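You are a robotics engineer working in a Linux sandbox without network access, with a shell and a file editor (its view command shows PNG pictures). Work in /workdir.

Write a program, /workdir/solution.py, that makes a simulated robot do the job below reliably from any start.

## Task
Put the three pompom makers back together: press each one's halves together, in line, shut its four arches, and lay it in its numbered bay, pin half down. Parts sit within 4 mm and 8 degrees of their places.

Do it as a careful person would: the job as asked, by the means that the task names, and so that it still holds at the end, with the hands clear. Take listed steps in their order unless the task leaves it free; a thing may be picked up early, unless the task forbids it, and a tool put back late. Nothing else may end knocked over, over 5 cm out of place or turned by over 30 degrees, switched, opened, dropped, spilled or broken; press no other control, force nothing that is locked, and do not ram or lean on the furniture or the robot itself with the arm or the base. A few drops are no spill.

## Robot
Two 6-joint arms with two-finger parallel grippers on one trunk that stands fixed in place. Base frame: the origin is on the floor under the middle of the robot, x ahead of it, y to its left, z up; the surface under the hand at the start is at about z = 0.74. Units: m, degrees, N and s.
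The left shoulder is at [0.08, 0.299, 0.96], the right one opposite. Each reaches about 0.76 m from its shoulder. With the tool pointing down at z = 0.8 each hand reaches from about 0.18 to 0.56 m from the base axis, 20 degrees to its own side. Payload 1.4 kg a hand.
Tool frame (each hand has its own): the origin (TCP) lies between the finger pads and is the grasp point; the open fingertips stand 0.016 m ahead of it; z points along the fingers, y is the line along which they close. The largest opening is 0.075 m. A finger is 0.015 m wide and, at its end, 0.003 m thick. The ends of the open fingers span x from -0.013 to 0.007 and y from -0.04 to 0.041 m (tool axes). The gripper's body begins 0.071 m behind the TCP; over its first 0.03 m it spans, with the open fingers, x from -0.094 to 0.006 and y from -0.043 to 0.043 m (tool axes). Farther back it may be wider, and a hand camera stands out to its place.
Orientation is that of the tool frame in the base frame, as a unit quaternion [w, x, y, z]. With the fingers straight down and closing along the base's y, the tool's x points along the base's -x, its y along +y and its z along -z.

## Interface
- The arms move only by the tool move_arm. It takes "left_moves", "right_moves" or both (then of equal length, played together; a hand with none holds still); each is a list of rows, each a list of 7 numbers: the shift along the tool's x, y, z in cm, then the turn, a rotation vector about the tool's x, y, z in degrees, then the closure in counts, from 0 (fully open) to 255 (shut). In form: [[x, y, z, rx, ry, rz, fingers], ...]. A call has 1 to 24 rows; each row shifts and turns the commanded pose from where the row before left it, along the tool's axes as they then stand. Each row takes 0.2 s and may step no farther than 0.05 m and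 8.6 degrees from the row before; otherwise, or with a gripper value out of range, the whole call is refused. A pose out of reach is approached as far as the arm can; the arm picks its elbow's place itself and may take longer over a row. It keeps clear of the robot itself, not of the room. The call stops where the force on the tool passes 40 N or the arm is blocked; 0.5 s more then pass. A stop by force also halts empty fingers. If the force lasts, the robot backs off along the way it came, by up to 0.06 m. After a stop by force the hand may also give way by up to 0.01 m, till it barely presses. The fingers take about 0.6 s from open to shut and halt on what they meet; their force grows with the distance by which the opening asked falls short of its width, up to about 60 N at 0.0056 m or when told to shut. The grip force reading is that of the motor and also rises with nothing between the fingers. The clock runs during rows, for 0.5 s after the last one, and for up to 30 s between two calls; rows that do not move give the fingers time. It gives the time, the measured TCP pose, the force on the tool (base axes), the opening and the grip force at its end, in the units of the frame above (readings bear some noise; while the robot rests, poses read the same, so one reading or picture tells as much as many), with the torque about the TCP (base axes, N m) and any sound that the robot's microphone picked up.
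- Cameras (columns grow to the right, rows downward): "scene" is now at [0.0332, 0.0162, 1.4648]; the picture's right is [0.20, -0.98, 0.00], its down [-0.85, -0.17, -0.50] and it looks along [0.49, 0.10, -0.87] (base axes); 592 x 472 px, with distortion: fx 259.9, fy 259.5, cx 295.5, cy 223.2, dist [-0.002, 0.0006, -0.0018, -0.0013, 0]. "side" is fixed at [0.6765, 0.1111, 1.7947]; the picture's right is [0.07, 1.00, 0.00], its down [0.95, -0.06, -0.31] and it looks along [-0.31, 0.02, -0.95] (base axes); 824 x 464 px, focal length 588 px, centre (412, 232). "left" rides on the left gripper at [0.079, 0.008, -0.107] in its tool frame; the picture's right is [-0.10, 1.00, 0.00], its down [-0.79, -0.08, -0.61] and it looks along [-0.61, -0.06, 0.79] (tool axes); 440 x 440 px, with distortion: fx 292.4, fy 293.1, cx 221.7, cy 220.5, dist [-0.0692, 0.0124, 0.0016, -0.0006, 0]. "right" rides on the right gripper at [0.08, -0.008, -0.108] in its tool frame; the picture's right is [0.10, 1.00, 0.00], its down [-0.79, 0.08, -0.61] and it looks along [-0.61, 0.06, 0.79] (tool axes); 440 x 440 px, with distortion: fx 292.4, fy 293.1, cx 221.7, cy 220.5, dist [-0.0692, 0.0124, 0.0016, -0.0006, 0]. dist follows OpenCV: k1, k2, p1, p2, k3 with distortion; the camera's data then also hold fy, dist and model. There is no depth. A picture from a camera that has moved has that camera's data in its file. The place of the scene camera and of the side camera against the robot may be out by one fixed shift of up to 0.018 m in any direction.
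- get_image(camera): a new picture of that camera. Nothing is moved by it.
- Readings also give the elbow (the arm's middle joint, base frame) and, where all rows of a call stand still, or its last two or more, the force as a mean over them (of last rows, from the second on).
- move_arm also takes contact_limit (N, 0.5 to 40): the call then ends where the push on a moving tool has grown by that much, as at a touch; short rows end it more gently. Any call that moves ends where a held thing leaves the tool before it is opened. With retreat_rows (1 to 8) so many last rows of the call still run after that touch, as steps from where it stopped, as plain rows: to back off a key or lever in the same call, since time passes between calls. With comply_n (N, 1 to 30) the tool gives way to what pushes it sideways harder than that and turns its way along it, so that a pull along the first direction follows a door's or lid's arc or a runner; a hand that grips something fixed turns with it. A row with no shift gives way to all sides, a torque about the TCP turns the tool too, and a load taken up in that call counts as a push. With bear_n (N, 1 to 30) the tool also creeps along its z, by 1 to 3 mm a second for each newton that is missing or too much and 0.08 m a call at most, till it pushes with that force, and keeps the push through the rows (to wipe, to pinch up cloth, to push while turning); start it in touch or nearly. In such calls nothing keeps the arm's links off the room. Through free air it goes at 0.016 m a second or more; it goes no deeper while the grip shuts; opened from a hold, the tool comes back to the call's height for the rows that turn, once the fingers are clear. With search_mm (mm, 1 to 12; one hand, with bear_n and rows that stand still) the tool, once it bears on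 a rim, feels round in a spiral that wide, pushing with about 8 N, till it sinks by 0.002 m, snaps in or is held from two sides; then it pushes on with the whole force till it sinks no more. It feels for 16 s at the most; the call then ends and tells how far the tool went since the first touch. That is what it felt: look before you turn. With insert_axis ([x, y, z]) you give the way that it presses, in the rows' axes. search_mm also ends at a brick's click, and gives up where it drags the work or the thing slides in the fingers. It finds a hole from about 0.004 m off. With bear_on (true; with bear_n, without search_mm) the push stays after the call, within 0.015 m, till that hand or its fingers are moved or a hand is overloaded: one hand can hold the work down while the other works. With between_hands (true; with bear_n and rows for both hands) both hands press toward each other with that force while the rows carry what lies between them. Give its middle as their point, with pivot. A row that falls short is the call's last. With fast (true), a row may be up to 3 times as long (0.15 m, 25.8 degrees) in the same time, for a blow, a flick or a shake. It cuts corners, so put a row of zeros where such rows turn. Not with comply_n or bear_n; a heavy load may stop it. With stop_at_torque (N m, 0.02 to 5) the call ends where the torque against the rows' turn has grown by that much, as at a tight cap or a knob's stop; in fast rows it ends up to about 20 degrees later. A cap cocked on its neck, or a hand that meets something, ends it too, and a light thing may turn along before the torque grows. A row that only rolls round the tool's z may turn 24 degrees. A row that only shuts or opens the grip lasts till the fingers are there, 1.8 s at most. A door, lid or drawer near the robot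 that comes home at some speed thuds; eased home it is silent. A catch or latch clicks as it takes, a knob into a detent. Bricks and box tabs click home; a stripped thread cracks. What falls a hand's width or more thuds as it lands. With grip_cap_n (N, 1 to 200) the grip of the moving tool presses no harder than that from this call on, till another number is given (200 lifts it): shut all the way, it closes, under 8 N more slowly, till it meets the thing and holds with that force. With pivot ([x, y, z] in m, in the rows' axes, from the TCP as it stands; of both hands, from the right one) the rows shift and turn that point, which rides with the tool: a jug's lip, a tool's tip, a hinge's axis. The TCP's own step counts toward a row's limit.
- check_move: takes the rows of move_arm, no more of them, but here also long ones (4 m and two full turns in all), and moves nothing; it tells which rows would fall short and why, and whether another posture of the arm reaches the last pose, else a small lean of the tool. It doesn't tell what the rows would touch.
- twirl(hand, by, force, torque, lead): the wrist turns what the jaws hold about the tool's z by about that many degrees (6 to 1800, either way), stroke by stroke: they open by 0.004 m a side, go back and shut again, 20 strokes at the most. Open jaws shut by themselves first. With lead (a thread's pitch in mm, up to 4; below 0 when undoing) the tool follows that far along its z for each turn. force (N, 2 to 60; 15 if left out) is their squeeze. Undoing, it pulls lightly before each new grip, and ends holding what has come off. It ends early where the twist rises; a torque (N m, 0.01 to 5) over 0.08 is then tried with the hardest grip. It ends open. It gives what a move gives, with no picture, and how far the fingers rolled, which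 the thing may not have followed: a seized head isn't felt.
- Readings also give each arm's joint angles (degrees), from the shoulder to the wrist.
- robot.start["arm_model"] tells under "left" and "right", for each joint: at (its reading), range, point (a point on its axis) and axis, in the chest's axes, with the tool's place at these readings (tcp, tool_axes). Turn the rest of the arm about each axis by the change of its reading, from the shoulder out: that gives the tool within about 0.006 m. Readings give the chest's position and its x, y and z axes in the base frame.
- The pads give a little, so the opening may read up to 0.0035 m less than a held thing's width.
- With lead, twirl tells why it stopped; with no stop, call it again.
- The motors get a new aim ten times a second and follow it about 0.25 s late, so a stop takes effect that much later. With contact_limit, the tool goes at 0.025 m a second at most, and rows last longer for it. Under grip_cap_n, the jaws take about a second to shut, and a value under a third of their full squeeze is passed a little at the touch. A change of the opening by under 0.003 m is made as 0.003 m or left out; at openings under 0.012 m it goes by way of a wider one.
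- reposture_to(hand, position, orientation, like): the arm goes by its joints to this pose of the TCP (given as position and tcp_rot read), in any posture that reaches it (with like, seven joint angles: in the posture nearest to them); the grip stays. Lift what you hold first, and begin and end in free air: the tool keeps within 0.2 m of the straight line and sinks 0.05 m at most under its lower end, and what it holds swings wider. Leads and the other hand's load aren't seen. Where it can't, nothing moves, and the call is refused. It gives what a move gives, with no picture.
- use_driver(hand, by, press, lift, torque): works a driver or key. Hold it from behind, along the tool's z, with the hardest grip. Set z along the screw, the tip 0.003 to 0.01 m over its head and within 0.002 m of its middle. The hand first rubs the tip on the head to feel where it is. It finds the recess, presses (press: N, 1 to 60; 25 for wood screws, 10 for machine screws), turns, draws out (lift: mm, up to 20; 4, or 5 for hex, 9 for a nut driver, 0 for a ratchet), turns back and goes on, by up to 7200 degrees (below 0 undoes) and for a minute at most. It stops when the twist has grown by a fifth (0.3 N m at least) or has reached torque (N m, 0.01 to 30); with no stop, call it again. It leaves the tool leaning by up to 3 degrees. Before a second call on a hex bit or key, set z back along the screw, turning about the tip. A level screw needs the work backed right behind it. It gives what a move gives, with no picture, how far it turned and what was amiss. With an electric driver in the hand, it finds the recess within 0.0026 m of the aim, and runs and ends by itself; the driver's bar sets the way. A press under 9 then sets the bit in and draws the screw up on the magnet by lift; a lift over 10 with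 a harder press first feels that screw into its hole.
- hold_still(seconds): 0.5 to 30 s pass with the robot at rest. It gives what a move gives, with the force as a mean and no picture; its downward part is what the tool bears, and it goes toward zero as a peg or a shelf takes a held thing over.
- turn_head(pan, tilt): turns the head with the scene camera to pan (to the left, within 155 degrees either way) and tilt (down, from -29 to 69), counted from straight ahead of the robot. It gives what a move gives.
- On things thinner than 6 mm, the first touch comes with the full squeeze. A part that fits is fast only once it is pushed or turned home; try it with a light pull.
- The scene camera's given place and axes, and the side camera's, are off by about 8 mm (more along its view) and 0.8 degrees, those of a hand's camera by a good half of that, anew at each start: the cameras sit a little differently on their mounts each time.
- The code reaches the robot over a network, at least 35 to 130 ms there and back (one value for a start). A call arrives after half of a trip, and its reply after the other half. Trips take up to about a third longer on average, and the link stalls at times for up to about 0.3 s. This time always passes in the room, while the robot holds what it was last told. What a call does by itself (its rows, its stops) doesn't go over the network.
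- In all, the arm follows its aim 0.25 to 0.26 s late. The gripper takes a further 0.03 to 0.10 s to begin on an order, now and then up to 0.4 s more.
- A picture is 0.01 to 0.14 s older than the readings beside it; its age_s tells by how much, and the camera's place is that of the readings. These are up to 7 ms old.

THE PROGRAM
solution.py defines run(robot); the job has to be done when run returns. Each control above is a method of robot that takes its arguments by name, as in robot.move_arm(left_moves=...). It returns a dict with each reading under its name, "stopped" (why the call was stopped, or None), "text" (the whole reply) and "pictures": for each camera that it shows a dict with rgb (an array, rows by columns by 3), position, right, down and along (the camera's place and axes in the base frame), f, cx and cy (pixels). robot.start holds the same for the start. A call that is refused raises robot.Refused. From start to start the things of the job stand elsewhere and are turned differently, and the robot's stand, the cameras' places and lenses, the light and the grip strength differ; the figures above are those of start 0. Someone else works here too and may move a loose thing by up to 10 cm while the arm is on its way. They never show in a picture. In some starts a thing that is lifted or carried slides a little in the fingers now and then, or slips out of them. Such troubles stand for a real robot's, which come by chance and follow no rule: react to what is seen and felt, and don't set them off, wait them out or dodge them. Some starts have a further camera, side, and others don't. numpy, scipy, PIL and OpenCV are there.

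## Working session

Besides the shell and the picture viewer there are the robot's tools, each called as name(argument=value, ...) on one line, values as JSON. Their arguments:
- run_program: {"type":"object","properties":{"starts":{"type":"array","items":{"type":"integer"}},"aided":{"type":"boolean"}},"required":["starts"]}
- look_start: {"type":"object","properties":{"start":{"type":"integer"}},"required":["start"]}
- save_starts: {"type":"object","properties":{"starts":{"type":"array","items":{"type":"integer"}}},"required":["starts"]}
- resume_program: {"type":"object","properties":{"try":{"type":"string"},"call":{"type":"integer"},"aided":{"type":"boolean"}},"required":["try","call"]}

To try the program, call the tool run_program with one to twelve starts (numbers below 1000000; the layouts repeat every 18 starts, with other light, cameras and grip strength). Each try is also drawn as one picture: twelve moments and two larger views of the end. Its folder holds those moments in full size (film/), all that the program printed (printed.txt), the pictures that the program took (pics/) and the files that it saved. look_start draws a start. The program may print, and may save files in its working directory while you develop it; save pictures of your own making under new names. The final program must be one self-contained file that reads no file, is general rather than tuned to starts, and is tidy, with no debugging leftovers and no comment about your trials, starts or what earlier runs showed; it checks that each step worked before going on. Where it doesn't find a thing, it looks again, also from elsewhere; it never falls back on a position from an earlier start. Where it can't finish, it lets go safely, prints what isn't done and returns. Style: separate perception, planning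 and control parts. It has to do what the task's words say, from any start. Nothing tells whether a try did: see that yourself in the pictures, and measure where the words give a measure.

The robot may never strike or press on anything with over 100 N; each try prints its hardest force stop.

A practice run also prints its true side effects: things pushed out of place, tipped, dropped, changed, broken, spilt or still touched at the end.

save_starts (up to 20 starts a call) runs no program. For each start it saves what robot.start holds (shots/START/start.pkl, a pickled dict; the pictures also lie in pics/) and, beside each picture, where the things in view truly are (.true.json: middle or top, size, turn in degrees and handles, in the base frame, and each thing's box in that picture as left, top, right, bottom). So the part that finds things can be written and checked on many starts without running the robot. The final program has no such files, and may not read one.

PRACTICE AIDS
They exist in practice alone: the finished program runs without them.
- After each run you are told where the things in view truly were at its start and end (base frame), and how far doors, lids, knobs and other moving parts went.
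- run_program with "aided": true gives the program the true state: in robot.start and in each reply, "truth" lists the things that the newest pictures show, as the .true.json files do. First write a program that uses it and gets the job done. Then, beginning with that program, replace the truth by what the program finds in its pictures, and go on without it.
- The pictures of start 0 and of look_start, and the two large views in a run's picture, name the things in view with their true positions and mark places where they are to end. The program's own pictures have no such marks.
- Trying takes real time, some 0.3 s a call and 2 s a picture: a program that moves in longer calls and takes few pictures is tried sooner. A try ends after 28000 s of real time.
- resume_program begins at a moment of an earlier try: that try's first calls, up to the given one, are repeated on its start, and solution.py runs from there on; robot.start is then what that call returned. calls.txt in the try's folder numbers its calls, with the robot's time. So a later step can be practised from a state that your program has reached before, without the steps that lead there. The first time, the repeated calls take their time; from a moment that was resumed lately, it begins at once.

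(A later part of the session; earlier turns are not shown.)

run_program(starts=[1006,1007,1008,1009,1010,1011])

```text
start 1006: the program ran to its end; ended at 947 s after 507 calls; force stops 0; side effects: none; picture: runs/039_start1006/film.png
truly, at the start (base frame, m): pin half middle [0.357, 0.108, 0.762], turned -23.0 degrees; pin half middle [0.381, 0.517, 0.761], turned -148.0 degrees; pin half middle [0.393, 0.231, 0.762], turned -174.0 degrees; socket half middle [0.484, -0.33, 0.757], turned -163.0 degrees; socket half middle [0.338, -0.089, 0.757], turned -121.0 degrees; socket half middle [0.483, -0.232, 0.757], turned 17.0 degrees; blue first lower arch middle [0.318, 0.221, 0.761], turned to 168.0 degrees (shut 0.0, open 180.0); blue second lower arch middle [0.468, 0.242, 0.761], turned to 170.0 degrees (shut 0.0, open 180.0); white second lower arch middle [0.306, 0.129, 0.76], turned to 168.0 degrees (shut 0.0, open 180.0); white first upper arch middle [0.431, -0.345, 0.754], turned to 166.0 degrees (shut 0.0, open 180.0); teal first lower arch middle [0.327, 0.481, 0.767], turned to 170.0 degrees (shut 0.0, open 180.0); white first lower arch middle [0.408, 0.088, 0.76], turned to 172.0 degrees (shut 0.0, open 180.0); blue second upper arch middle [0.411, -0.256, 0.754], turned to 169.0 degrees (shut 0.0, open 180.0); work board middle [0.436, 0.07, 0.744], turned -90.0 degrees; white second upper arch middle [0.536, -0.313, 0.754], turned to 171.0 degrees (shut 0.0, open 180.0); teal first upper arch middle [0.305, -0.145, 0.754], turned to 168.0 degrees (shut 0.0, open 180.0)
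truly, at the end (base frame, m): pin half middle [0.539, 0.141, 0.77], turned -1.0 degrees; pin half middle [0.54, 0.077, 0.77], turned 0.0 degrees; pin half middle [0.538, 0.004, 0.77], turned 180.0 degrees; socket half middle [0.539, 0.141, 0.782], turned 0.0 degrees; socket half middle [0.54, 0.077, 0.782], turned -1.0 degrees; socket half middle [0.538, 0.004, 0.782], turned 0.0 degrees; pompom kit box middle [0.344, -0.709, 0.758], turned 3.0 degrees
truly, parts that move: blue first lower arch turns from 0 (shut) to 180 (open) degrees: 168 at the start, -0 to 168 on the way, -0 at the end; blue second lower arch turns from 0 (shut) to 180 (open) degrees: 170 at the start, -0 to 170 on the way, -0 at the end; white second lower arch turns from 0 (shut) to 180 (open) degrees: 168 at the start, -0 to 168 on the way, 0 at the end; white first upper arch turns from 0 (shut) to 180 (open) degrees: 166 at the start, -0 to 166 on the way, 0 at the end; teal first lower arch turns from 0 (shut) to 180 (open) degrees: 170 at the start, -0 to 170 on the way, 0 at the end; white first lower arch turns from 0 (shut) to 180 (open) degrees: 172 at the start, -0 to 172 on the way, 0 at the end; blue second upper arch turns from 0 (shut) to 180 (open) degrees: 169 at the start, 0 to 169.4 on the way, 0 at the end; white second upper arch turns from 0 (shut) to 180 (open) degrees: 171 at the start, 0 to 171 on the way, 0 at the end
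The 38 mm maker lies shut in its bay.
The 48 mm maker lies shut in its bay.
The 58 mm maker lies shut in its bay.

start 1007: the program ran to its end; ended at 952 s after 515 calls; force stops 0; side effects: none; picture: runs/039_start1007/film.png
truly, at the start (base frame, m): pin half middle [0.471, -0.031, 0.762], turned 146.0 degrees; pin half middle [0.584, 0.271, 0.762], turned 176.0 degrees; pin half middle [0.521, 0.132, 0.762], turned 6.0 degrees; socket half middle [0.469, -0.532, 0.757], turned -157.0 degrees; socket half middle [0.477, -0.195, 0.757], turned 110.0 degrees; socket half middle [0.538, -0.381, 0.757], turned 36.0 degrees; blue second lower arch middle [0.446, 0.121, 0.761], turned to 170.0 degrees (shut 0.0, open 180.0); white first lower arch middle [0.425, -0.001, 0.76], turned to 172.0 degrees (shut 0.0, open 180.0); white first upper arch middle [0.418, -0.553, 0.754], turned to 166.0 degrees (shut 0.0, open 180.0); blue second upper arch middle [0.478, -0.427, 0.754], turned to 169.0 degrees (shut 0.0, open 180.0); teal first lower arch middle [0.519, 0.274, 0.76], turned to 170.0 degrees (shut 0.0, open 180.0); white second lower arch middle [0.516, -0.062, 0.76], turned to 168.0 degrees (shut 0.0, open 180.0); blue first lower arch middle [0.596, 0.142, 0.761], turned to 168.0 degrees (shut 0.0, open 180.0); white second upper arch middle [0.519, -0.509, 0.754], turned to 171.0 degrees (shut 0.0, open 180.0); teal first upper arch middle [0.453, -0.134, 0.754], turned to 168.0 degrees (shut 0.0, open 180.0); work board middle [0.536, -0.13, 0.744], turned -90.0 degrees
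truly, at the end (base frame, m): pin half middle [0.641, -0.058, 0.77], turned -1.0 degrees; pin half middle [0.64, -0.122, 0.77], turned 179.0 degrees; pin half middle [0.639, -0.198, 0.77], turned -1.0 degrees; socket half middle [0.641, -0.058, 0.782], turned -180.0 degrees; socket half middle [0.64, -0.122, 0.782], turned 179.0 degrees; socket half middle [0.639, -0.198, 0.782], turned 179.0 degrees
truly, parts that move: blue second lower arch turns from 0 (shut) to 180 (open) degrees: 170 at the start, -0 to 170 on the way, 0 at the end; white first lower arch turns from 0 (shut) to 180 (open) degrees: 172 at the start, -0 to 173 on the way, 0 at the end; white first upper arch turns from 0 (shut) to 180 (open) degrees: 166 at the start, -0 to 166 on the way, 0 at the end; blue second upper arch turns from 0 (shut) to 180 (open) degrees: 169 at the start, -0 to 169 on the way, 0 at the end; teal first lower arch turns from 0 (shut) to 180 (open) degrees: 170 at the start, -0 to 170.1 on the way, 0 at the end; white second lower arch turns from 0 (shut) to 180 (open) degrees: 168 at the start, -0 to 168 on the way, 0 at the end; blue first lower arch turns from 0 (shut) to 180 (open) degrees: 168 at the start, -0 to 168.1 on the way, 0 at the end; white second upper arch turns from 0 (shut) to 180 (open) degrees: 171 at the start, 0 to 171 on the way, 0 at the end
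The 38 mm maker lies shut in its bay.
The 48 mm maker lies shut in its bay.
The 58 mm maker lies shut in its bay.

start 1008: the program ran to its end; ended at 1212 s after 647 calls; force stops 0; side effects: none; picture: runs/039_start1008/film.png
truly, at the start (base frame, m): pin half middle [0.386, 0.203, 0.762], turned 8.0 degrees; pin half middle [0.441, 0.498, 0.762], turned -133.0 degrees; pin half middle [0.45, 0.344, 0.762], turned -1.0 degrees; socket half middle [0.346, -0.232, 0.757], turned 98.0 degrees; socket half middle [0.332, 0.008, 0.757], turned -83.0 degrees; socket half middle [0.477, -0.17, 0.757], turned -42.0 degrees; white second upper arch middle [0.355, -0.286, 0.754], turned to 171.0 degrees (shut 0.0, open 180.0); teal first lower arch middle [0.398, 0.449, 0.76], turned to 170.0 degrees (shut 0.0, open 180.0); white first upper arch middle [0.339, -0.177, 0.754], turned to 166.0 degrees (shut 0.0, open 180.0); blue second lower arch middle [0.374, 0.342, 0.761], turned to 170.0 degrees (shut 0.0, open 180.0); blue first upper arch middle [0.535, -0.218, 0.754], turned to 170.0 degrees (shut 0.0, open 180.0); teal second lower arch middle [0.485, 0.547, 0.76], turned to 169.0 degrees (shut 0.0, open 180.0); blue second upper arch middle [0.419, -0.121, 0.754], turned to 169.0 degrees (shut 0.0, open 180.0); pompom kit box middle [0.344, -0.709, 0.758], turned 3.0 degrees; teal first upper arch middle [0.341, -0.057, 0.754], turned to 168.0 degrees (shut 0.0, open 180.0); white second lower arch middle [0.331, 0.195, 0.76], turned to 168.0 degrees (shut 0.0, open 180.0)
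truly, at the end (base frame, m): pin half middle [0.54, 0.14, 0.77], turned 0.0 degrees; pin half middle [0.538, 0.078, 0.77], turned 0.0 degrees; pin half middle [0.539, 0.003, 0.77], turned 0.0 degrees; socket half middle [0.54, 0.14, 0.782], turned 180.0 degrees; socket half middle [0.538, 0.078, 0.782], turned 0.0 degrees; socket half middle [0.539, 0.003, 0.782], turned 0.0 degrees; pompom kit box middle [0.344, -0.709, 0.758], turned 3.0 degrees
truly, parts that move: white second upper arch turns from 0 (shut) to 180 (open) degrees: 171 at the start, -0 to 171 on the way, 0 at the end; teal first lower arch turns from 0 (shut) to 180 (open) degrees: 170 at the start, -0 to 170 on the way, 0 at the end; white first upper arch turns from 0 (shut) to 180 (open) degrees: 166 at the start, -0 to 166 on the way, 0 at the end; blue second lower arch turns from 0 (shut) to 180 (open) degrees: 170 at the start, -0 to 170 on the way, 0 at the end; blue first upper arch turns from 0 (shut) to 180 (open) degrees: 170 at the start, -0 to 170.1 on the way, 0 at the end; teal second lower arch turns from 0 (shut) to 180 (open) degrees: 169 at the start, -0 to 169 on the way, 0 at the end; blue second upper arch turns from 0 (shut) to 180 (open) degrees: 169 at the start, 0 to 169 on the way, 0 at the end; teal first upper arch turns from 0 (shut) to 180 (open) degrees: 168 at the start, -0 to 168 on the way, 0 at the end
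Looking again, because a place is out of reach.
Looking again, because a place is out of reach.
Looking again, because the 58 mm pin half is not where it was.
The 38 mm maker lies shut in its bay.
The 48 mm maker lies shut in its bay.
The 58 mm maker lies shut in its bay.

start 1009: the program ran to its end; ended at 908 s after 474 calls; force stops 0; side effects: none; picture: runs/039_start1009/film.png
truly, at the start (base frame, m): pin half middle [0.367, 0.062, 0.762], turned -167.0 degrees; pin half middle [0.403, 0.371, 0.758], turned 7.0 degrees; pin half middle [0.395, 0.179, 0.762], turned 32.0 degrees; socket half middle [0.352, -0.153, 0.757], turned 143.0 degrees; socket half middle [0.399, -0.305, 0.757], turned -159.0 degrees; socket half middle [0.394, -0.463, 0.757], turned -145.0 degrees; teal second lower arch middle [0.338, 0.362, 0.762], turned to 168.7 degrees (shut 0.0, open 180.0); white first upper arch middle [0.308, -0.119, 0.754], turned to 166.0 degrees (shut 0.0, open 180.0); white second upper arch middle [0.397, -0.185, 0.754], turned to 171.0 degrees (shut 0.0, open 180.0); work board middle [0.436, -0.08, 0.744], turned -90.0 degrees; teal first lower arch middle [0.467, 0.38, 0.751], turned to 170.3 degrees (shut 0.0, open 180.0); teal first upper arch middle [0.338, -0.329, 0.754], turned to 168.0 degrees (shut 0.0, open 180.0); white first lower arch middle [0.314, 0.048, 0.76], turned to 172.0 degrees (shut 0.0, open 180.0); teal second upper arch middle [0.459, -0.279, 0.754], turned to 170.0 degrees (shut 0.0, open 180.0); maker holder middle [0.53, -0.083, 0.759], turned -90.0 degrees; white second lower arch middle [0.421, 0.075, 0.76], turned to 168.0 degrees (shut 0.0, open 180.0)
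truly, at the end (base frame, m): pin half middle [0.539, -0.008, 0.77], turned 179.0 degrees; pin half middle [0.541, -0.072, 0.77], turned 0.0 degrees; pin half middle [0.538, -0.147, 0.77], turned 179.0 degrees; socket half middle [0.539, -0.008, 0.782], turned 179.0 degrees; socket half middle [0.541, -0.072, 0.782], turned 0.0 degrees; socket half middle [0.538, -0.147, 0.782], turned -1.0 degrees
truly, parts that move: teal second lower arch turns from 0 (shut) to 180 (open) degrees: 168.7 at the start, -0 to 168.7 on the way, 0 at the end; white first upper arch turns from 0 (shut) to 180 (open) degrees: 166 at the start, 0 to 166 on the way, 0 at the end; white second upper arch turns from 0 (shut) to 180 (open) degrees: 171 at the start, -0 to 171 on the way, 0 at the end; teal first lower arch turns from 0 (shut) to 180 (open) degrees: 170.3 at the start, -0 to 170.6 on the way, 0 at the end; teal first upper arch turns from 0 (shut) to 180 (open) degrees: 168 at the start, -0 to 168.1 on the way, 0 at the end; white first lower arch turns from 0 (shut) to 180 (open) degrees: 172 at the start, -0 to 172 on the way, 0 at the end; teal second upper arch turns from 0 (shut) to 180 (open) degrees: 170 at the start, 0 to 171.2 on the way, 0 at the end; white second lower arch turns from 0 (shut) to 180 (open) degrees: 168 at the start, -0 to 168 on the way, 0 at the end
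The 38 mm maker lies shut in its bay.
The 48 mm maker lies shut in its bay.
The 58 mm maker lies shut in its bay.

start 1010: the program ran to its end; ended at 1431 s after 596 calls; force stops 0; side effects: none; picture: runs/039_start1010/film.png
truly, at the start (base frame, m): pin half middle [0.37, 0.116, 0.762], turned 16.0 degrees; pin half middle [0.409, 0.299, 0.762], turned 18.0 degrees; pin half middle [0.39, 0.206, 0.762], turned 174.0 degrees; socket half middle [0.38, -0.526, 0.755], turned 125.0 degrees; socket half middle [0.302, -0.108, 0.757], turned -121.0 degrees; socket half middle [0.339, -0.368, 0.757], turned 8.0 degrees; teal first upper arch middle [0.269, -0.165, 0.754], turned to 168.0 degrees (shut 0.0, open 180.0); blue first lower arch middle [0.314, 0.213, 0.761], turned to 168.0 degrees (shut 0.0, open 180.0); teal second upper arch middle [0.334, -0.051, 0.754], turned to 170.0 degrees (shut 0.0, open 180.0); white second lower arch middle [0.317, 0.101, 0.76], turned to 168.0 degrees (shut 0.0, open 180.0); work board middle [0.386, -0.08, 0.744], turned -90.0 degrees; teal second lower arch middle [0.347, 0.277, 0.76], turned to 169.0 degrees (shut 0.0, open 180.0); white first lower arch middle [0.422, 0.133, 0.76], turned to 172.0 degrees (shut 0.0, open 180.0); maker holder middle [0.48, -0.083, 0.759], turned -90.0 degrees; blue second lower arch middle [0.466, 0.201, 0.761], turned to 170.0 degrees (shut 0.0, open 180.0); teal first lower arch middle [0.47, 0.321, 0.76], turned to 170.0 degrees (shut 0.0, open 180.0)
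truly, at the end (base frame, m): pin half middle [0.334, 0.116, 0.762], turned -69.0 degrees; pin half middle [0.489, -0.072, 0.77], turned -1.0 degrees; pin half middle [0.489, -0.147, 0.77], turned -1.0 degrees; socket half middle [0.35, -0.585, 0.753], turned 114.0 degrees; socket half middle [0.489, -0.072, 0.782], turned 179.0 degrees; socket half middle [0.489, -0.147, 0.782], turned 179.0 degrees; white first upper arch middle [0.329, -0.534, 0.753], turned to 165.9 degrees (shut 0.0, open 180.0); white second upper arch middle [0.373, -0.634, 0.747], turned to 171.4 degrees (shut 0.0, open 180.0); white second lower arch middle [0.315, 0.167, 0.76], turned to 167.9 degrees (shut 0.0, open 180.0); blue second upper arch middle [0.492, -0.157, 0.778], turned to 0.0 degrees (shut 0.0, open 180.0); blue first lower arch middle [0.492, -0.157, 0.769], turned to 0.0 degrees (shut 0.0, open 180.0); blue first upper arch middle [0.486, -0.138, 0.778], turned to 0.0 degrees (shut 0.0, open 180.0); pompom kit box middle [0.294, -0.859, 0.758], turned 3.0 degrees; blue second lower arch middle [0.486, -0.138, 0.769], turned to 0.0 degrees (shut 0.0, open 180.0)
truly, parts that move: teal first upper arch turns from 0 (shut) to 180 (open) degrees: 168 at the start, -0 to 168.4 on the way, 0 at the end; blue first lower arch turns from 0 (shut) to 180 (open) degrees: 168 at the start, -0 to 168 on the way, 0 at the end; teal second upper arch turns from 0 (shut) to 180 (open) degrees: 170 at the start, -0 to 170.1 on the way, 0 at the end; white second lower arch turns from 0 (shut) to 180 (open) degrees: 168 at the start, 167.9 to 168 on the way, 167.9 at the end; teal second lower arch turns from 0 (shut) to 180 (open) degrees: 169 at the start, -0 to 169 on the way, 0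 at the end; white first lower arch turns from 0 (shut) to 180 (open) degrees: 172 at the start, 172 to 172 on the way, 172 at the end; blue second lower arch turns from 0 (shut) to 180 (open) degrees: 170 at the start, -0 to 170 on the way, 0 at the end; teal first lower arch turns from 0 (shut) to 180 (open) degrees: 170 at the start, -0 to 170 on the way, 0 at the end
Looking again, because the 38 mm socket half is not where it was.
Looking again, because the left hand was stopped: out of reach.
Looking again, because the left hand was stopped: out of reach.
Looking again, because the 38 mm socket half is not where it was.
Looking again, because the 38 mm socket half is not where it was.
Looking again, because the 38 mm socket half is not where it was.
Looking again, because the 38 mm socket half is not where it was.
Looking again, because the 38 mm socket half is not where it was.
Looking again, because the 38 mm socket half is not where it was.
The 38 mm maker is NOT done.
The 48 mm maker lies shut in its bay.
The 58 mm maker lies shut in its bay.

start 1011: the program ran to its end; ended at 897 s after 474 calls; force stops 0; side effects: none; picture: runs/039_start1011/film.png
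truly, at the start (base frame, m): pin half middle [0.436, 0.08, 0.762], turned 83.0 degrees; pin half middle [0.601, 0.445, 0.762], turned -135.0 degrees; pin half middle [0.48, 0.328, 0.762], turned -38.0 degrees; socket half middle [0.544, -0.364, 0.757], turned -174.0 degrees; socket half middle [0.452, -0.087, 0.757], turned 156.0 degrees; socket half middle [0.508, -0.257, 0.757], turned 149.0 degrees; teal first upper arch middle [0.392, -0.062, 0.754], turned to 168.0 degrees (shut 0.0, open 180.0); white second lower arch middle [0.43, 0.025, 0.76], turned to 168.0 degrees (shut 0.0, open 180.0); blue first upper arch middle [0.442, -0.22, 0.754], turned to 170.0 degrees (shut 0.0, open 180.0); teal second upper arch middle [0.513, -0.111, 0.754], turned to 170.0 degrees (shut 0.0, open 180.0); blue second lower arch middle [0.418, 0.372, 0.761], turned to 170.0 degrees (shut 0.0, open 180.0); white first lower arch middle [0.441, 0.135, 0.76], turned to 172.0 degrees (shut 0.0, open 180.0); work board middle [0.536, 0.07, 0.744], turned -90.0 degrees; white first upper arch middle [0.489, -0.369, 0.754], turned to 166.0 degrees (shut 0.0, open 180.0); blue second upper arch middle [0.574, -0.294, 0.754], turned to 169.0 degrees (shut 0.0, open 180.0); maker holder middle [0.63, 0.067, 0.759], turned -90.0 degrees
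truly, at the end (base frame, m): pin half middle [0.64, 0.142, 0.77], turned -179.0 degrees; pin half middle [0.639, 0.078, 0.77], turned 180.0 degrees; pin half middle [0.64, 0.003, 0.77], turned 0.0 degrees; socket half middle [0.64, 0.142, 0.782], turned 0.0 degrees; socket half middle [0.639, 0.078, 0.782], turned 180.0 degrees; socket half middle [0.64, 0.003, 0.782], turned -180.0 degrees; pompom kit box middle [0.444, -0.709, 0.758], turned 3.0 degrees
truly, parts that move: teal first upper arch turns from 0 (shut) to 180 (open) degrees: 168 at the start, -0 to 168 on the way, 0 at the end; white second lower arch turns from 0 (shut) to 180 (open) degrees: 168 at the start, -0 to 168 on the way, 0 at the end; blue first upper arch turns from 0 (shut) to 180 (open) degrees: 170 at the start, -0 to 170 on the way, 0 at the end; teal second upper arch turns from 0 (shut) to 180 (open) degrees: 170 at the start, -0 to 170 on the way, 0 at the end; blue second lower arch turns from 0 (shut) to 180 (open) degrees: 170 at the start, -0 to 170 on the way, 0 at the end; white first lower arch turns from 0 (shut) to 180 (open) degrees: 172 at the start, -0 to 172 on the way, 0 at the end; white first upper arch turns from 0 (shut) to 180 (open) degrees: 166 at the start, -0 to 166.1 on the way, 0 at the end; blue second upper arch turns from 0 (shut) to 180 (open) degrees: 169 at the start, -0 to 169 on the way, 0 at the end
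The 38 mm maker lies shut in its bay.
The 48 mm maker lies shut in its bay.
The 58 mm maker lies shut in its bay.
```

View /workdir/runs/039_start1010/film.png

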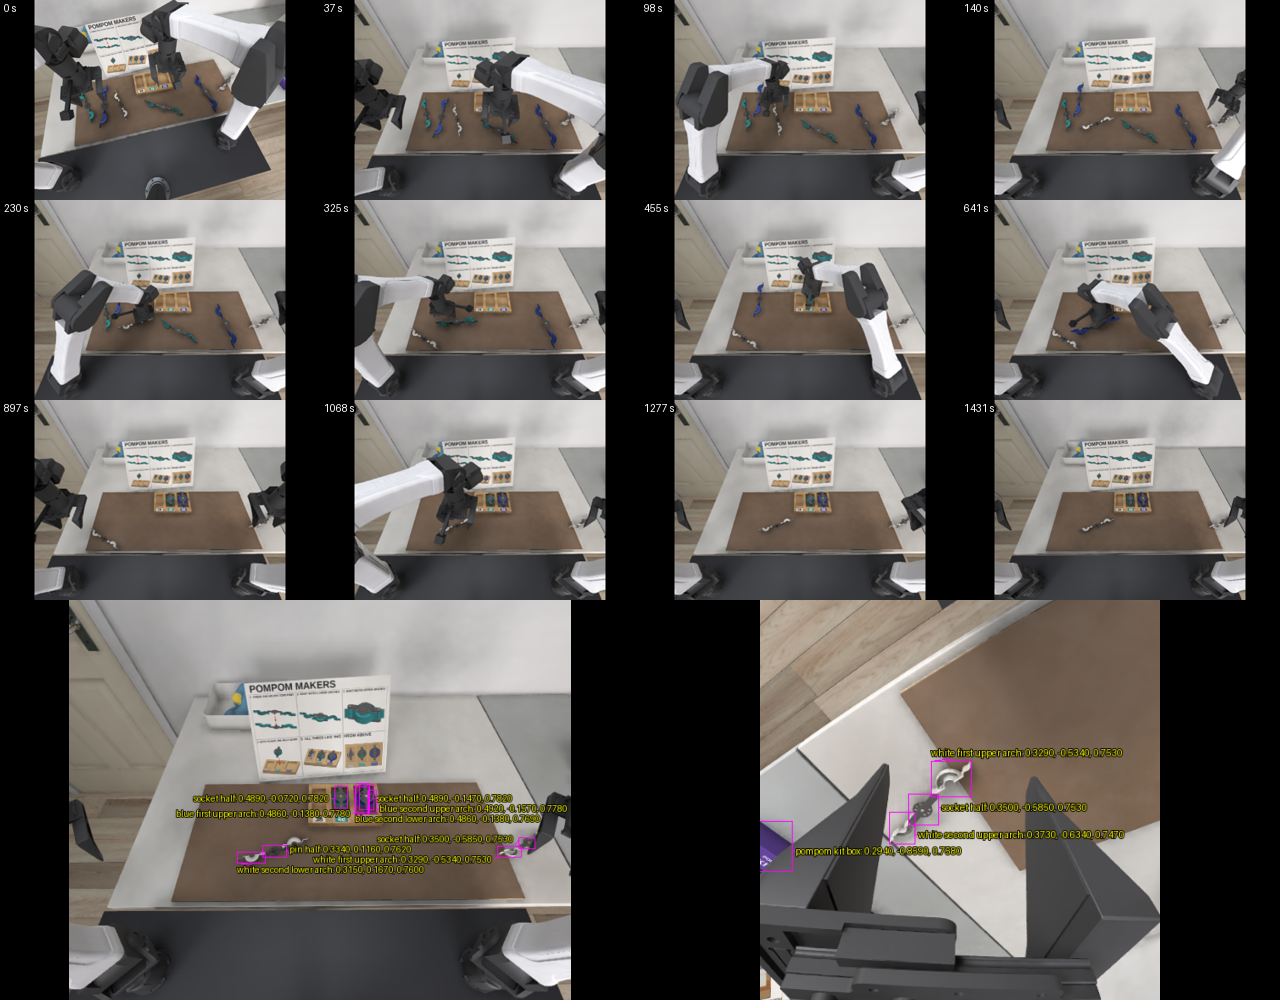

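```bash
cd /workdir; ls runs/039_start1010/pics/*.png | sed 's/.*\///' | tr '\n' ' '; ls runs/039_start1010; cat dev/full.py
```

```text
000_left.png 000_right.png 000_scene.png 000_side.png 002_left.png 005_right.png 007_scene.png 011_left.png 014_left.png 016_left.png 019_left.png 022_right.png 024_right.png 027_right.png 029_right.png 032_left.png 034_left.png 042_left.png 045_left.png 053_left.png 056_left.png 058_left.png 070_left.png 073_left.png 081_left.png 086_right.png 089_right.png 095_left.png 097_left.png 100_left.png 102_left.png 105_right.png 107_right.png 110_right.png 112_right.png 115_left.png 117_left.png 126_left.png 128_left.png 136_left.png 138_left.png 140_left.png 150_left.png 152_left.png 160_left.png 162_left.png 164_left.png 172_left.png 174_left.png 176_left.png 182_left.png 183_left.png 191_left.png 195_left.png 200_right.png 222_right.png 229_left.png 231_left.png 245_right.png 247_right.png 259_right.png 261_right.png 265_right.png 270_right.png 276_right.png 279_right.png 281_right.png 283_right.png 285_right.png 289_left.png 291_left.png 294_left.png 296_left.png 300_left.png 302_left.png 308_left.png 310_left.png 317_left.png 321_right.png 323_right.png 329_right.png 332_right.png 334_right.png 337_right.png 341_right.png 346_right.png 351_right.png 356_right.png 360_right.png 366_right.png 367_right.png 375_right.png 379_right.png 383_left.png 405_right.png 409_right.png 411_right.png 419_right.png 421_right.png 431_right.png 433_right.png 436_right.png 440_right.png 446_right.png 448_right.png 451_right.png 453_right.png 455_right.png 459_left.png 461_left.png 463_left.png 465_left.png 469_left.png 476_left.png 478_left.png 480_left.png 482_left.png 484_right.png 486_right.png 489_right.png 491_right.png 494_left.png 502_left.png 504_left.png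 506_left.png 508_left.png 510_right.png 512_right.png 514_right.png 516_right.png 519_left.png 521_left.png 527_left.png 529_left.png 536_left.png 539_right.png 543_left.png 546_left.png 548_left.png 550_left.png 552_right.png 554_right.png 556_right.png 558_right.png 562_right.png 566_left.png 568_left.png 570_left.png 572_left.png 574_right.png 576_right.png 578_right.png 580_right.png 584_right.png 588_left.png 590_left.png 592_left.png 594_left.png 596_right.png 598_right.png 600_right.png 602_right.png 606_right.png 610_left.png 612_left.png 614_left.png 616_left.png 618_right.png 620_right.png 622_right.png 624_right.png 628_right.png 632_left.png 634_left.png 636_left.png 638_left.png 640_right.png 642_right.png 644_right.png 646_right.png 650_right.png calls.txt
film
film.png
pics
printed.txt
solution.py
"""Runs the job with a log, overlays and (when aided) comparisons with the truth."""
from dv import *
import traceback, functools, sys
G={}
def log(*a):
    r=G['robot']; print(f"#{r.n} t={r.last.get('clock',0):.0f}",*a,file=G['log'],flush=True)
def short(name): return 'H' if name==HOLDER else f'{name[1][0]}{name[0]}'
def true_pose(name):
    tr=G['robot'].truth
    try:
        if name==HOLDER: t=tr['maker holder']; return np.r_[t['centre'][:2],BOARD_TOP],t['yaw']+90,t['tilt']
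        kind='pin' if name[1]=='maker' else name[1]; c,y=true_half(tr,name[0],kind); return c,y,tr[f'{kind} half{name[0]}']['tilt']
    except KeyError: return None
def err(name,p):
    t=true_pose(name)
    return '' if t is None else f"err {(p[:3,3]-t[0])*1e3} {(yaw_of(p)/DEG-t[1]+90)%180-90:.0f} tt{t[2]}"
def angles(size):
    try: return [G['robot'].truth[f'{COL[size]} {w} {lv} arch']['now'] for lv in ('lower','upper') for w in ('first','second')]
    except KeyError: return ''
def rel(size):
    try: return true_rel(G['robot'].truth,size)
    except KeyError: return ''
def true_bay(size):
    a,h=true_pose((size,'pin')),true_pose(HOLDER)
    if a is None or h is None: return ''
    return f"bay {(apply(inverse(level(*h[0],h[1]*DEG)),a[0])-(*BAY_PLACE[size],BAY_FLOOR+HALF_HEIGHT))*1e3} {(a[1]-h[1]+90)%180-90:.0f} tt{a[2]}"
def lm(s,name):
    c=s.calibration; L=c.landmarks.get(name); rs=[r for r in c.records if r.landmark is L]
    if not rs: return '--'
    r=rs[-1]; m=r.whitening@difference(L.pose,r.arm.camera(r.joints)@r.in_camera)
    return f'lm{len(rs)} chi {np.linalg.norm(m[:3]):.1f}/{np.linalg.norm(m[3:]):.1f}'
RECORDS=[]
_see=Calibration.see_lying
def see(self,arm,joints,name,in_camera,fit,height):
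    _see(self,arm,joints,name,in_camera,fit,height)
    RECORDS.append(dict(n=G['robot'].n,arm=self.arms.index(arm),joints=joints,name=name,in_camera=in_camera,cov=fit.covariance,agreement=fit.agreement,height=height,landmark=id(self.landmarks[name]),keep=self.landmarks[name],truth=true_pose(name),tips=list(self.tips.values())))
Calibration.see_lying=see
FITS=[]
_fit=pom.fit_bodies
def fit_logged(view,guesses,*a,**k):
    fits=_fit(view,guesses,*a,**k); FITS.append((view,guesses,fits)); return fits
pom.fit_bodies=fit_logged
def fits_text(entries): return ' ; '.join(' '.join(f"{f.agreement:.2f}{fd(difference(g.pose,f.body.pose))}" for g,f in zip(gs,fs)) for _,gs,fs in entries)
def draw(entries,tag=''):
    if entries:
        v,_,fs=max(entries,key=lambda e:e[2][0].agreement); cam=v.camera; v.camera=v.cam0
        try: overlay(v,[f.body for f in fs],f"o{G['robot'].n:03d}{tag}.jpg")
        finally: v.camera=cam
_hv=HandView.__init__
def hv(self,hand,pic): _hv(self,hand,pic); self.cam0=self.camera
HandView.__init__=hv
def after(cls,name):
    def deco(report):
        f=getattr(cls,name)
        @functools.wraps(f)
        def g(self,*a,**k):
            n=len(FITS); t=time.time(); out=None; ok=False; r=G['robot']; n0=r.n
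            case=dumps((self,a,k)) if cls is Scene and name!='see_board' and G.get('save') else None
            try: out=f(self,*a,**k); ok=True; return out
            finally:
                if case: pickle.dump(dict(name=name,case=case,picture=r.picture if r.n>n0 else None,truth=r.truth),open(f'c{r.n:03d}_{name}.pkl','wb'))
                try: report(self,out,FITS[n:],('' if ok else 'FAILED ')+f'({time.time()-t:.1f}s)',*a,**k)
                except Exception: log('report error',name,traceback.format_exc())
                if cls is Scene: FITS.clear()
        setattr(cls,name,g)
    return deco
@after(Scene,'locate')
def _(s,out,fits,st,hand,name,reach=0,swing=0):
    draw(fits); b=s.things.get(name); log(' locate',hand.side[0],short(name),st,fits_text(fits),'->',fmt(b.pose),(b.angles/DEG).round(),lm(s,name),err(name,b.pose))
@after(Scene,'see_load')
def _(s,out,fits,st,hand,*o):
    draw(fits); log(' load',hand.side[0],hand.load and short(hand.load.name),st,fits_text(fits),f'gap {hand.gap*1e3:.1f}',hand.load and err(hand.load.name,hand.carried.pose))
@after(Scene,'still_lies')
def _(s,out,fits,st,hand,name): draw(fits); log(' lies',out,st,fits_text(fits),rel(name[0]))
@after(Scene,'see_over')
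def _(s,out,fits,st,hand,base):
    draw(fits[:1]); size=hand.load.name[0]; b=s.things[base].pose if out is None else out; b=b if base!=HOLDER else bay_pose(b,size)
    log(' over',st,[[round(f.agreement,2) for f in e[2]] for e in fits],'rel',fd(difference(b,hand.carried.pose)),'true',rel(size) if base!=HOLDER else true_bay(size))
@after(Scene,'see_fingers')
def _(s,out,fits,st,hand): log(' fingers',hand.side[0],fits_text(fits))
@after(Scene,'see_board')
def _(s,out,fits,st,pic): log(' board',s.board is not None and fmt(s.board),G['robot'].truth.get('work board',{}).get('centre'))
@after(Scene,'search_holder')
def _(s,out,fits,st,view):
    draw(fits); log(' holder',out,st,fits_text(fits),HOLDER in s.things and (fmt(s.things[HOLDER].pose),err(HOLDER,s.things[HOLDER].pose)),lm(s,HOLDER))
@after(Scene,'search_parts')
def _(s,out,fits,st,views):
    log('SURVEY',st,len(fits),'fits',[round(f[2][0].agreement,2) for f in fits])
    for n,b in s.things.items(): log('   ',short(n),fmt(b.pose),(b.angles/DEG).round(),lm(s,n),err(n,b.pose))
    ims=[]
    for i,v in enumerate(views):
        if s.things: overlay(v,list(s.things.values()),'_t.jpg'); ims.append(cv2.resize(cv2.imread('_t.jpg'),(600,600),interpolation=cv2.INTER_AREA))
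    if len(ims)==8: cv2.imwrite(f"s{G['robot'].n:03d}.jpg",np.vstack([np.hstack(ims[:4]),np.hstack(ims[4:])]))
    FITS.clear()
@after(Planner,'route')
def _(s,t,fits,st,name,goal,base=None):
    if t: log('ROUTE',short(name),st,t.hand.side,f'cost {t.cost:.1f} pitch {np.degrees(np.arccos(-t.grip[2,2]))*np.sign(-t.grip[2,0] if False else 1):.0f} head {heading_of(t.grip)/DEG:.0f}',t.final,fmt(s.things[name].pose),'->',fmt(t.path[-1]))
@after(Planner,'bench')
def _(s,b,fits,st,size): log('BENCH',size,st,f'{b.cost:.1f}',b.place is not None and fmt(b.place),b.blockers)
@after(Hand,'shut')
def _(h,out,fits,st,force): log(' shut',h.side[0],f'gap {h.gap*1e3:.1f}')
@after(Hand,'bear_down')
def _(h,out,fits,st,force,*a): log(' bear',h.side[0],force,st,G['robot'].last[h.side+'_contact_force'],fmt(h.carried.pose) if h.load else fmt(h.pose),repr(h.heard))
@after(Job,'lower_onto')
def _(j,out,fits,st,hand,base,*a): log(' lowered',st,hand.load and fmt(hand.carried.pose),fmt(j.things[base].pose),G['robot'].last[hand.side+'_contact_force'],repr(hand.heard))
@after(Job,'join')
def _(j,out,fits,st,size): log('JOINED',size,st,rel(size))
@after(Job,'shut')
def _(j,out,fits,st,size): log('SHUT',size,st,angles(size))
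@after(Job,'seat')
def _(j,out,fits,st,size):
    m=j.things.get((size,'maker')); log('SEATED',size,st,m and fd(bay_offset(j.things[HOLDER].pose,m,size)),true_bay(size),angles(size),rel(size))
_print=print
def job_print(*a):
    _print(f"#{G['robot'].n}",*a); log('!!!',*a)
    e=sys.exc_info()[1]
    if e is not None and not isinstance(e,Setback): log('Traceback',traceback.format_exc())
pom.print=job_print
_send=Hand._send
def send(self,*a,**k):
    try: return _send(self,*a,**k)
    finally:
        if self.heard: log('   heard',self.heard)
Hand._send=send
_survey=Job.survey
def survey(self):
    r=G['robot']
    open(f'j{r.n:03d}.state','wb').write(dumps((r.n,self)))
    return _survey(self)
Job.survey=survey
def run(robot,state=None):
    G['robot']=robot=Rec(robot); G['log']=open('log.txt','w'); G['save']=True; t=time.time()
    try: (load_state(state,robot) if state else Job(robot)).run()
    except Exception: log(traceback.format_exc()); raise
    pickle.dump(RECORDS,open('records.pkl','wb'))
    print(f"cpu {time.process_time():.0f} s, {robot.n} calls, {time.time()-t:.0f} s real, clock {robot.last['clock']:.0f}, rss {__import__('resource').getrusage(0).ru_maxrss//1024} MB")
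@after(Planner,'pinch')
def _(s,t,fits,st,name):
    if t: log('PINCH',short(name),st,t.hand.side,f'cost {t.cost:.1f} pitch {np.degrees(np.arccos(-t.grip[2,2])):.0f} head {heading_of(t.grip)/DEG:.0f}',fmt(s.things[name].pose))
```

```bash
cd /workdir; python - <<'E'
import cv2,numpy as np
fs=['086_right','089_right','112_right','110_right','539_right','562_right','584_right','606_right','628_right','650_right','644_right','646_right']
ims=[]
for f in fs:
    im=cv2.imread(f'runs/039_start1010/pics/{f}.png'); cv2.putText(im,f,(5,20),0,0.6,(0,255,255),2); ims.append(im)
cv2.imwrite('tmp/v.jpg',np.vstack([np.hstack(ims[i:i+4]) for i in range(0,12,4)]),[1,92])
E
cat src/3_find.py
```

```text
# =============================================================================================
# Perception: finding things by their colour and outline
# =============================================================================================

CELL = 2 * MM
YAW_STEP = 5 * DEG
ARCH_COLOUR = {38: "white", 48: "teal", 58: "blue"}


def colours_in(view):
    """How far each pixel has each colour; off the board, on the bright table, white tells nothing."""
    green, blue, light = np.moveaxis(view.traits, 2, 0)
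    colours = {"blue": ramp(blue, 0.35, 0.7), "wood": ramp(blue, -0.05, -0.14)}
    colours["teal"] = ramp(green, 0.4, 0.75) * (1 - colours["blue"])
    dull = 1 - colours["blue"] - colours["teal"]
    paleness = green + blue + 0.2 * light.clip(0)
    plain, table = ramp(paleness, 0.1, 0.3) * dull * view.board, dull * (1 - view.board)
    return colours | {"white": plain * ramp(light, -0.05, 0.3), "brown": ramp(paleness, 0.12, 0.05) * view.board,
                      "grey": plain * ramp(light, 0.3, 0.05) + table * ramp(light, 0.5, 0.2), "plain": plain, "table": table}


def rectangle(x, y, half_x, half_y):
    return np.array([[[x - half_x, y - half_y], [x + half_x, y - half_y], [x + half_x, y + half_y], [x - half_x, y + half_y]]])


def stencil(outlines, yaw, reach):
    """The area of these flat polygons, turned by yaw, on a grid of cells around their origin."""
    cells = int(reach / CELL)
    mask = np.zeros((2 * cells + 1, 2 * cells + 1), np.uint8)
    for outline in (outlines @ rotation((0, 0, yaw))[:2, :2].T / CELL + cells)[..., ::-1]:
        cv2.fillConvexPoly(mask, np.int32(outline * 16), 1, shift=4)
    return mask


def contrast_kernel(mask):
    """Mean inside the mask's edge less the mean in a band around it."""
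    away, within = (cv2.distanceTransform(area, cv2.DIST_L2, 3) for area in (1 - mask, mask))
    inside, band = (within > 0) & (within < 12), (away > 1.5) & (away < 6)
    return np.float32(inside / inside.sum() - band / band.sum())


def response(evidence, kernel):
    return cv2.filter2D(evidence, -1, kernel, borderType=cv2.BORDER_CONSTANT)


def peaks(score, count):
    score = score.copy()
    for _ in range(count):
        cell = np.unravel_index(np.argmax(score), score.shape)
        yield float(score[cell]), cell
        cv2.circle(score, (int(cell[1]), int(cell[0])), int(0.025 / CELL), -9, -1)


@lru_cache(None)
def part_kernels(size):
    """Kernels for the hub at each yaw and for an arch, about its hinge, at each direction."""
    mesh = part_mesh(size, "pin")
    upward = np.cross(mesh.faces[:, 1] - mesh.faces[:, 0], mesh.faces[:, 2] - mesh.faces[:, 0])[:, 2] > 1e-10
    hub, arch = mesh.faces[upward & (mesh.link == 0), :, :2], mesh.faces[upward & (mesh.link == 1), :, :2] - mesh.hinges[0, :2]
    reach = hinge_reach(size)
    return ([contrast_kernel(stencil(hub, yaw, reach + 0.02)) for yaw in np.arange(0, np.pi, YAW_STEP)],
            [contrast_kernel(stencil(arch, yaw, 2 * reach + 0.025)) for yaw in np.arange(0, 2 * np.pi, YAW_STEP)])


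def grid(low, high, height):
    xs, ys = (np.arange(a, b, CELL) for a, b in zip(low, high))
    return np.stack(np.meshgrid(xs, ys, [height], indexing="ij"), -1)[:, :, 0]


def laid_flat(view, layers, points):
    """Layers of the view at a grid of points, and how sharply each point is seen (0 for not at all)."""
    pixels, depth = view.project(points)
    pixels = np.float32(pixels.clip(-9, 9999))
    softening = max(0.3, 0.4 * CELL * view.focal[0] / max(np.median(depth), 0.3))
    seen = np.uint8(cv2.remap(view.usable * view.clear_of_fingers, pixels, None, cv2.INTER_NEAREST) * (depth > 0.02))
    sharpness = ramp(cv2.distanceTransform(seen, cv2.DIST_L2, 3), 1, 20) * np.maximum(depth, 0.02) ** -3.0
    return [cv2.remap(blur(layer, softening), pixels, None, cv2.INTER_LINEAR) for layer in layers], np.float32(sharpness)


def find_board(view):
    """Score and pose of the brown work board."""
    points = grid((0.1, -0.85), (0.9, 0.85), BOARD_TOP)
    (redness,), sharpness = laid_flat(view, [redness_of(view.traits)], points)
    brown = ramp(redness, *np.percentile(redness[sharpness > 0], (30, 90))) * (sharpness > 0)
    found = []
    for yaw in np.arange(-10, 11, 2) * DEG:
        (score, cell), = peaks(response(brown, contrast_kernel(stencil(rectangle(0, 0, *BOARD_HALF), yaw, 0.49))), 1)
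        found.append((score, level(*points[cell], yaw)))
    return max(found, key=lambda entry: entry[0])


class TopView:
    """Views laid flat at some height and merged, as evidence for each colour; known faces are left out."""

    def __init__(self, views, board, height, known=np.zeros((0, 3, 3))):
        self.points = grid(board[:2, 3] - BOARD_HALF - 0.14, board[:2, 3] + BOARD_HALF + 0.14, BOARD_TOP + height)
        self.known, self.off_limits = known, ~on_board(board, self.points, (0.012, -0.045))
        names, total, self.sharpness = ("white", "teal", "blue", "grey", "wood"), 0, {}
        for view in views:
            colours, unknown = colours_in(view), 1 - view.silhouette(known, 3)
            layers, self.sharpness[view] = laid_flat(view, [colours[name] * unknown for name in names], self.points)
            total = total + np.array(layers) * self.sharpness[view] ** 4
        self.colours = dict(zip(names, total / (sum(sharpness ** 4 for sharpness in self.sharpness.values()) + 1e-6)))

    def rule_out_behind(self, holder):
        local = apply(inverse(holder), self.points)
        self.off_limits |= (local[..., 0] > HOLDER_HALF[0] - 0.02) & (np.abs(local[..., 1]) < HOLDER_HALF[1] + 0.01)

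    def cells(self, points):
        cells = np.rint((points[..., :2] - self.points[0, 0, :2]) / CELL).astype(int)
        return tuple(cells.clip(0, np.subtract(self.points.shape[:2], 1)).T)

    def best_views(self, body):
        cells = self.cells(body.faces()[::20, 0])
        merit = {view: np.mean(sharpness[cells] ** 0.2) for view, sharpness in self.sharpness.items()}
        return sorted((view for view in merit if merit[view] >= 0.7 * max(merit.values())), key=merit.get, reverse=True)

    def find_parts(self, size, count, openings=(WIDE_OPEN,)):
        """The best places for a half or a maker: (score, x, y, yaw, arch angles)."""
        hubs, arches = part_kernels(size)
        margin = int(hinge_reach(size) / CELL) + 2
        arches = [np.pad(response(self.colours[ARCH_COLOUR[size]], kernel), margin) for kernel in arches]
        rows, columns = self.points.shape[:2]

        def swings(index, end, cells=np.s_[:, :]):
            row, column = np.rint(polar(hinge_reach(size) / CELL, index * YAW_STEP + end * np.pi)).astype(int) + margin
            directions = np.rint(index + (np.array(openings) + end * np.pi) / YAW_STEP).astype(int) % len(arches)
            return np.array([arches[d][row:row + rows, column:column + columns][cells] for d in directions])

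        scores = []
        for index, kernel in enumerate(hubs):
            hub, arms = response(self.colours["grey"], kernel), swings(index, 0).max(0) + swings(index, 1).max(0)
            scores.append((hub + arms + np.minimum(hub, arms)) / 4)
        found = []
        for score, cell in peaks(np.max(scores, 0) - self.off_limits, count):
            index = int(np.argmax([layer[cell] for layer in scores]))
            angles = [openings[np.argmax(swings(index, end, cell))] for end in (0, 1)]
            found.append((score, *self.points[cell][:2], index * YAW_STEP, angles))
        return found

    def find_holder(self):
        """The likeliest pose of the holder, by its wood and its three labels."""
        shapes = [("wood", rectangle(0, 0, *HOLDER_HALF), 1 / 2)]
        shapes += [(ARCH_COLOUR[size], rectangle(-0.0565, BAY_PLACE[size][1], 0.009, 0.018), 1 / 6) for size in SIZES]
        found = []
        for yaw in np.arange(-60 * DEG, 61 * DEG, YAW_STEP):
            (score, cell), = peaks(sum(weight * response(self.colours[colour], contrast_kernel(stencil(outline, yaw, 0.145)))
                                       for colour, outline, weight in shapes) - self.off_limits, 1)
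            found.append((score, level(*self.points[cell][:2], BOARD_TOP, yaw)))
        return max(found, key=lambda entry: entry[0])[1]


# =============================================================================================
# Perception: telling what a thing is
# =============================================================================================

ANY_OPENING = tuple(np.arange(0, 171, 10) * DEG)


@dataclass
class Sighting:
    name: tuple
    view: View
    fit: Fit


class ColourEvidence:
    """Where a view shows the colour of one size's arches, and where what they lie on; other things' faces are left out."""

    def __init__(self, view, size, others):
        colours, colour = colours_in(view), ARCH_COLOUR[size]
        self.view, self.weight = view, view.usable * view.clear_of_fingers * (1 - view.silhouette(others, 3))
        self.alike = colours["plain"] + colours["table"] if colour == "white" else colours[colour]
        self.grey = colours["plain"] + colours["table"] - ramp(view.traits[..., 2], 0.25, 0.5)
        self.vote = ((self.alike - colours["brown"] - colours["table"]) * self.weight).ravel()

    def bears_out(self, fit):
        """Whether the hub is grey and the arches have their colour; the closer the fit, the less grey will do."""
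        faces, arches = fit.body.faces(), fit.body.mesh.link > 0
        hub = self.view.silhouette(faces[~arches]) * self.weight
        rest = self.view.silhouette(faces[arches]) * self.weight * (1 - hub)
        return (np.average(self.grey, weights=hub + 1e-6) > np.interp(fit.agreement, (0.78, 0.95), (0.35, 0.1))
                and np.average(self.alike, weights=rest + 1e-6) > 0.2)

    def hides_wood(self, fit):
        """Whether what should stand out of the holder is any less red than the holder."""
        faces = fit.body.faces()
        shown = self.view.silhouette(faces[faces[..., 2].min(1) > BOARD_TOP + HOLDER_TOP + 2 * MM]) * self.weight
        return shown.any() and np.average(redness_of(self.view.traits), weights=shown) < 0.03

    def likeliest_angles(self, body):
        """The angles at which the arches best cover their colour, found for one end after the other."""
        def area(faces, chosen):
            return self.view.silhouette(faces[chosen]).ravel() > 0

        angles, swung = body.angles.copy(), [Body(body.mesh, body.pose, 0 * body.angles + angle).faces() for angle in ANY_OPENING]
        liking = np.r_[0.15, 0.03, np.zeros(len(swung) - 2), 0.04]      # for as it is, shut and wide open
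        for end in (0, 1):
            faces, links = Body(body.mesh, body.pose, angles).faces(), np.arange(end, len(angles), 2) + 1
            areas = np.array([[area(option, body.mesh.link == link) for option in (faces, *swung)] for link in links])
            shown = np.flatnonzero(areas.any((0, 1)) & ~area(faces, ~np.isin(body.mesh.link, links)))
            (lower, upper), vote = np.float32(areas[..., shown])[[0, -1]], self.vote[shown]
            score = ((lower @ vote)[:, None] + upper @ vote - (lower * vote) @ upper.T) / (lower.sum(1).max() + 1)
            score += liking[:, None] + liking + np.eye(len(liking)) * (9 if len(links) == 1 else 0.03)
            for link, choice in zip(links, np.unravel_index(np.argmax(score), score.shape)):
                angles[link - 1] = (body.angles[link - 1], *ANY_OPENING)[choice]
        return angles

    def corrected(self, fit):
        """The fit, made anew if an arch stands quite elsewhere."""
        angles = self.likeliest_angles(fit.body) if fit.agreement > 0.5 else fit.body.angles
        if np.abs(angles - fit.body.angles).max() < 12 * DEG:
            return fit
        guess = Body(fit.body.mesh, fit.body.pose, angles)
        anew, = best_fits(self.view, [guess], [freedom(guess, 6 * MM, 6 * MM, 0.04, swing=0.1)], (NEAR_BY_COLOUR, NEAR_BY_SHADE))
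        return anew if anew.agreement > fit.agreement - 0.02 else fit


def convincing(fit, name, tracked=False):
    """Whether a fit can be trusted; less will do for a thing that was only just measured."""
    return fit.agreement > (0.4 if name == HOLDER else 0.5 if tracked else 0.62)


def sight(top, name, guess, holder=None, **limits):
    """A sighting of the named thing close to a guess, on the board or in a holder, or None; in doubt, a second view is asked."""
    sightings = []
    for view in top.best_views(guess)[:2]:
        try:
            schedules = [NEAR_BY_SHADE, NEAR_BY_COLOUR] + [WIDE_BY_COLOUR] * (name == HOLDER)
            fit, = best_fits(view, [guess], [freedom(guess, **limits)], schedules, [holder] if holder else [], 0.86)
            evidence = name != HOLDER and ColourEvidence(view, name[0], top.known)
            fit = evidence.corrected(fit) if evidence and not holder else fit
        except Setback:
            continue
        risen = abs(fit.body.change_from(guess)[2])
        astray = risen > 1.2 * limits["rise"] + 2 * MM or top.off_limits[top.cells(fit.body.pose[:3, 3])]
        shows = not evidence or (evidence.hides_wood if holder else evidence.bears_out)(fit)
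        if convincing(fit, name) and shows and not astray:
            sightings.append(Sighting(name, view, fit))
        if sightings and fit.agreement > 0.8 or fit.agreement < 0.5:
            break
    return best_of(sightings)


def best_of(sightings):
    return max(filter(None, sightings), key=lambda sighting: sighting.fit.agreement, default=None)


def recognise_parts(top, size, kinds, openings, taken):
    """At each likely place that is not taken, the kind of part that fits best."""
    taken = list(taken)
    for score, x, y, yaw, angles in top.find_parts(size, 12, openings):
        guesses = {kind: Body(part_mesh(size, kind), level(x, y, BOARD_TOP + REST[kind], yaw), angles * (1 + (kind == "maker")))
                   for kind in kinds}
        if score > 0.14 and not any(covers(body, (x, y), 12 * MM) for body in taken):
            sighting = best_of(sight(top, (size, kind), guess, slide=0.01, rise=0.008, tilt=0.05, swing=0.08)
                               for kind, guess in guesses.items())
            if sighting and sighting.fit.agreement > 0.9:
                taken.append(sighting.fit.body)
            yield sighting
```

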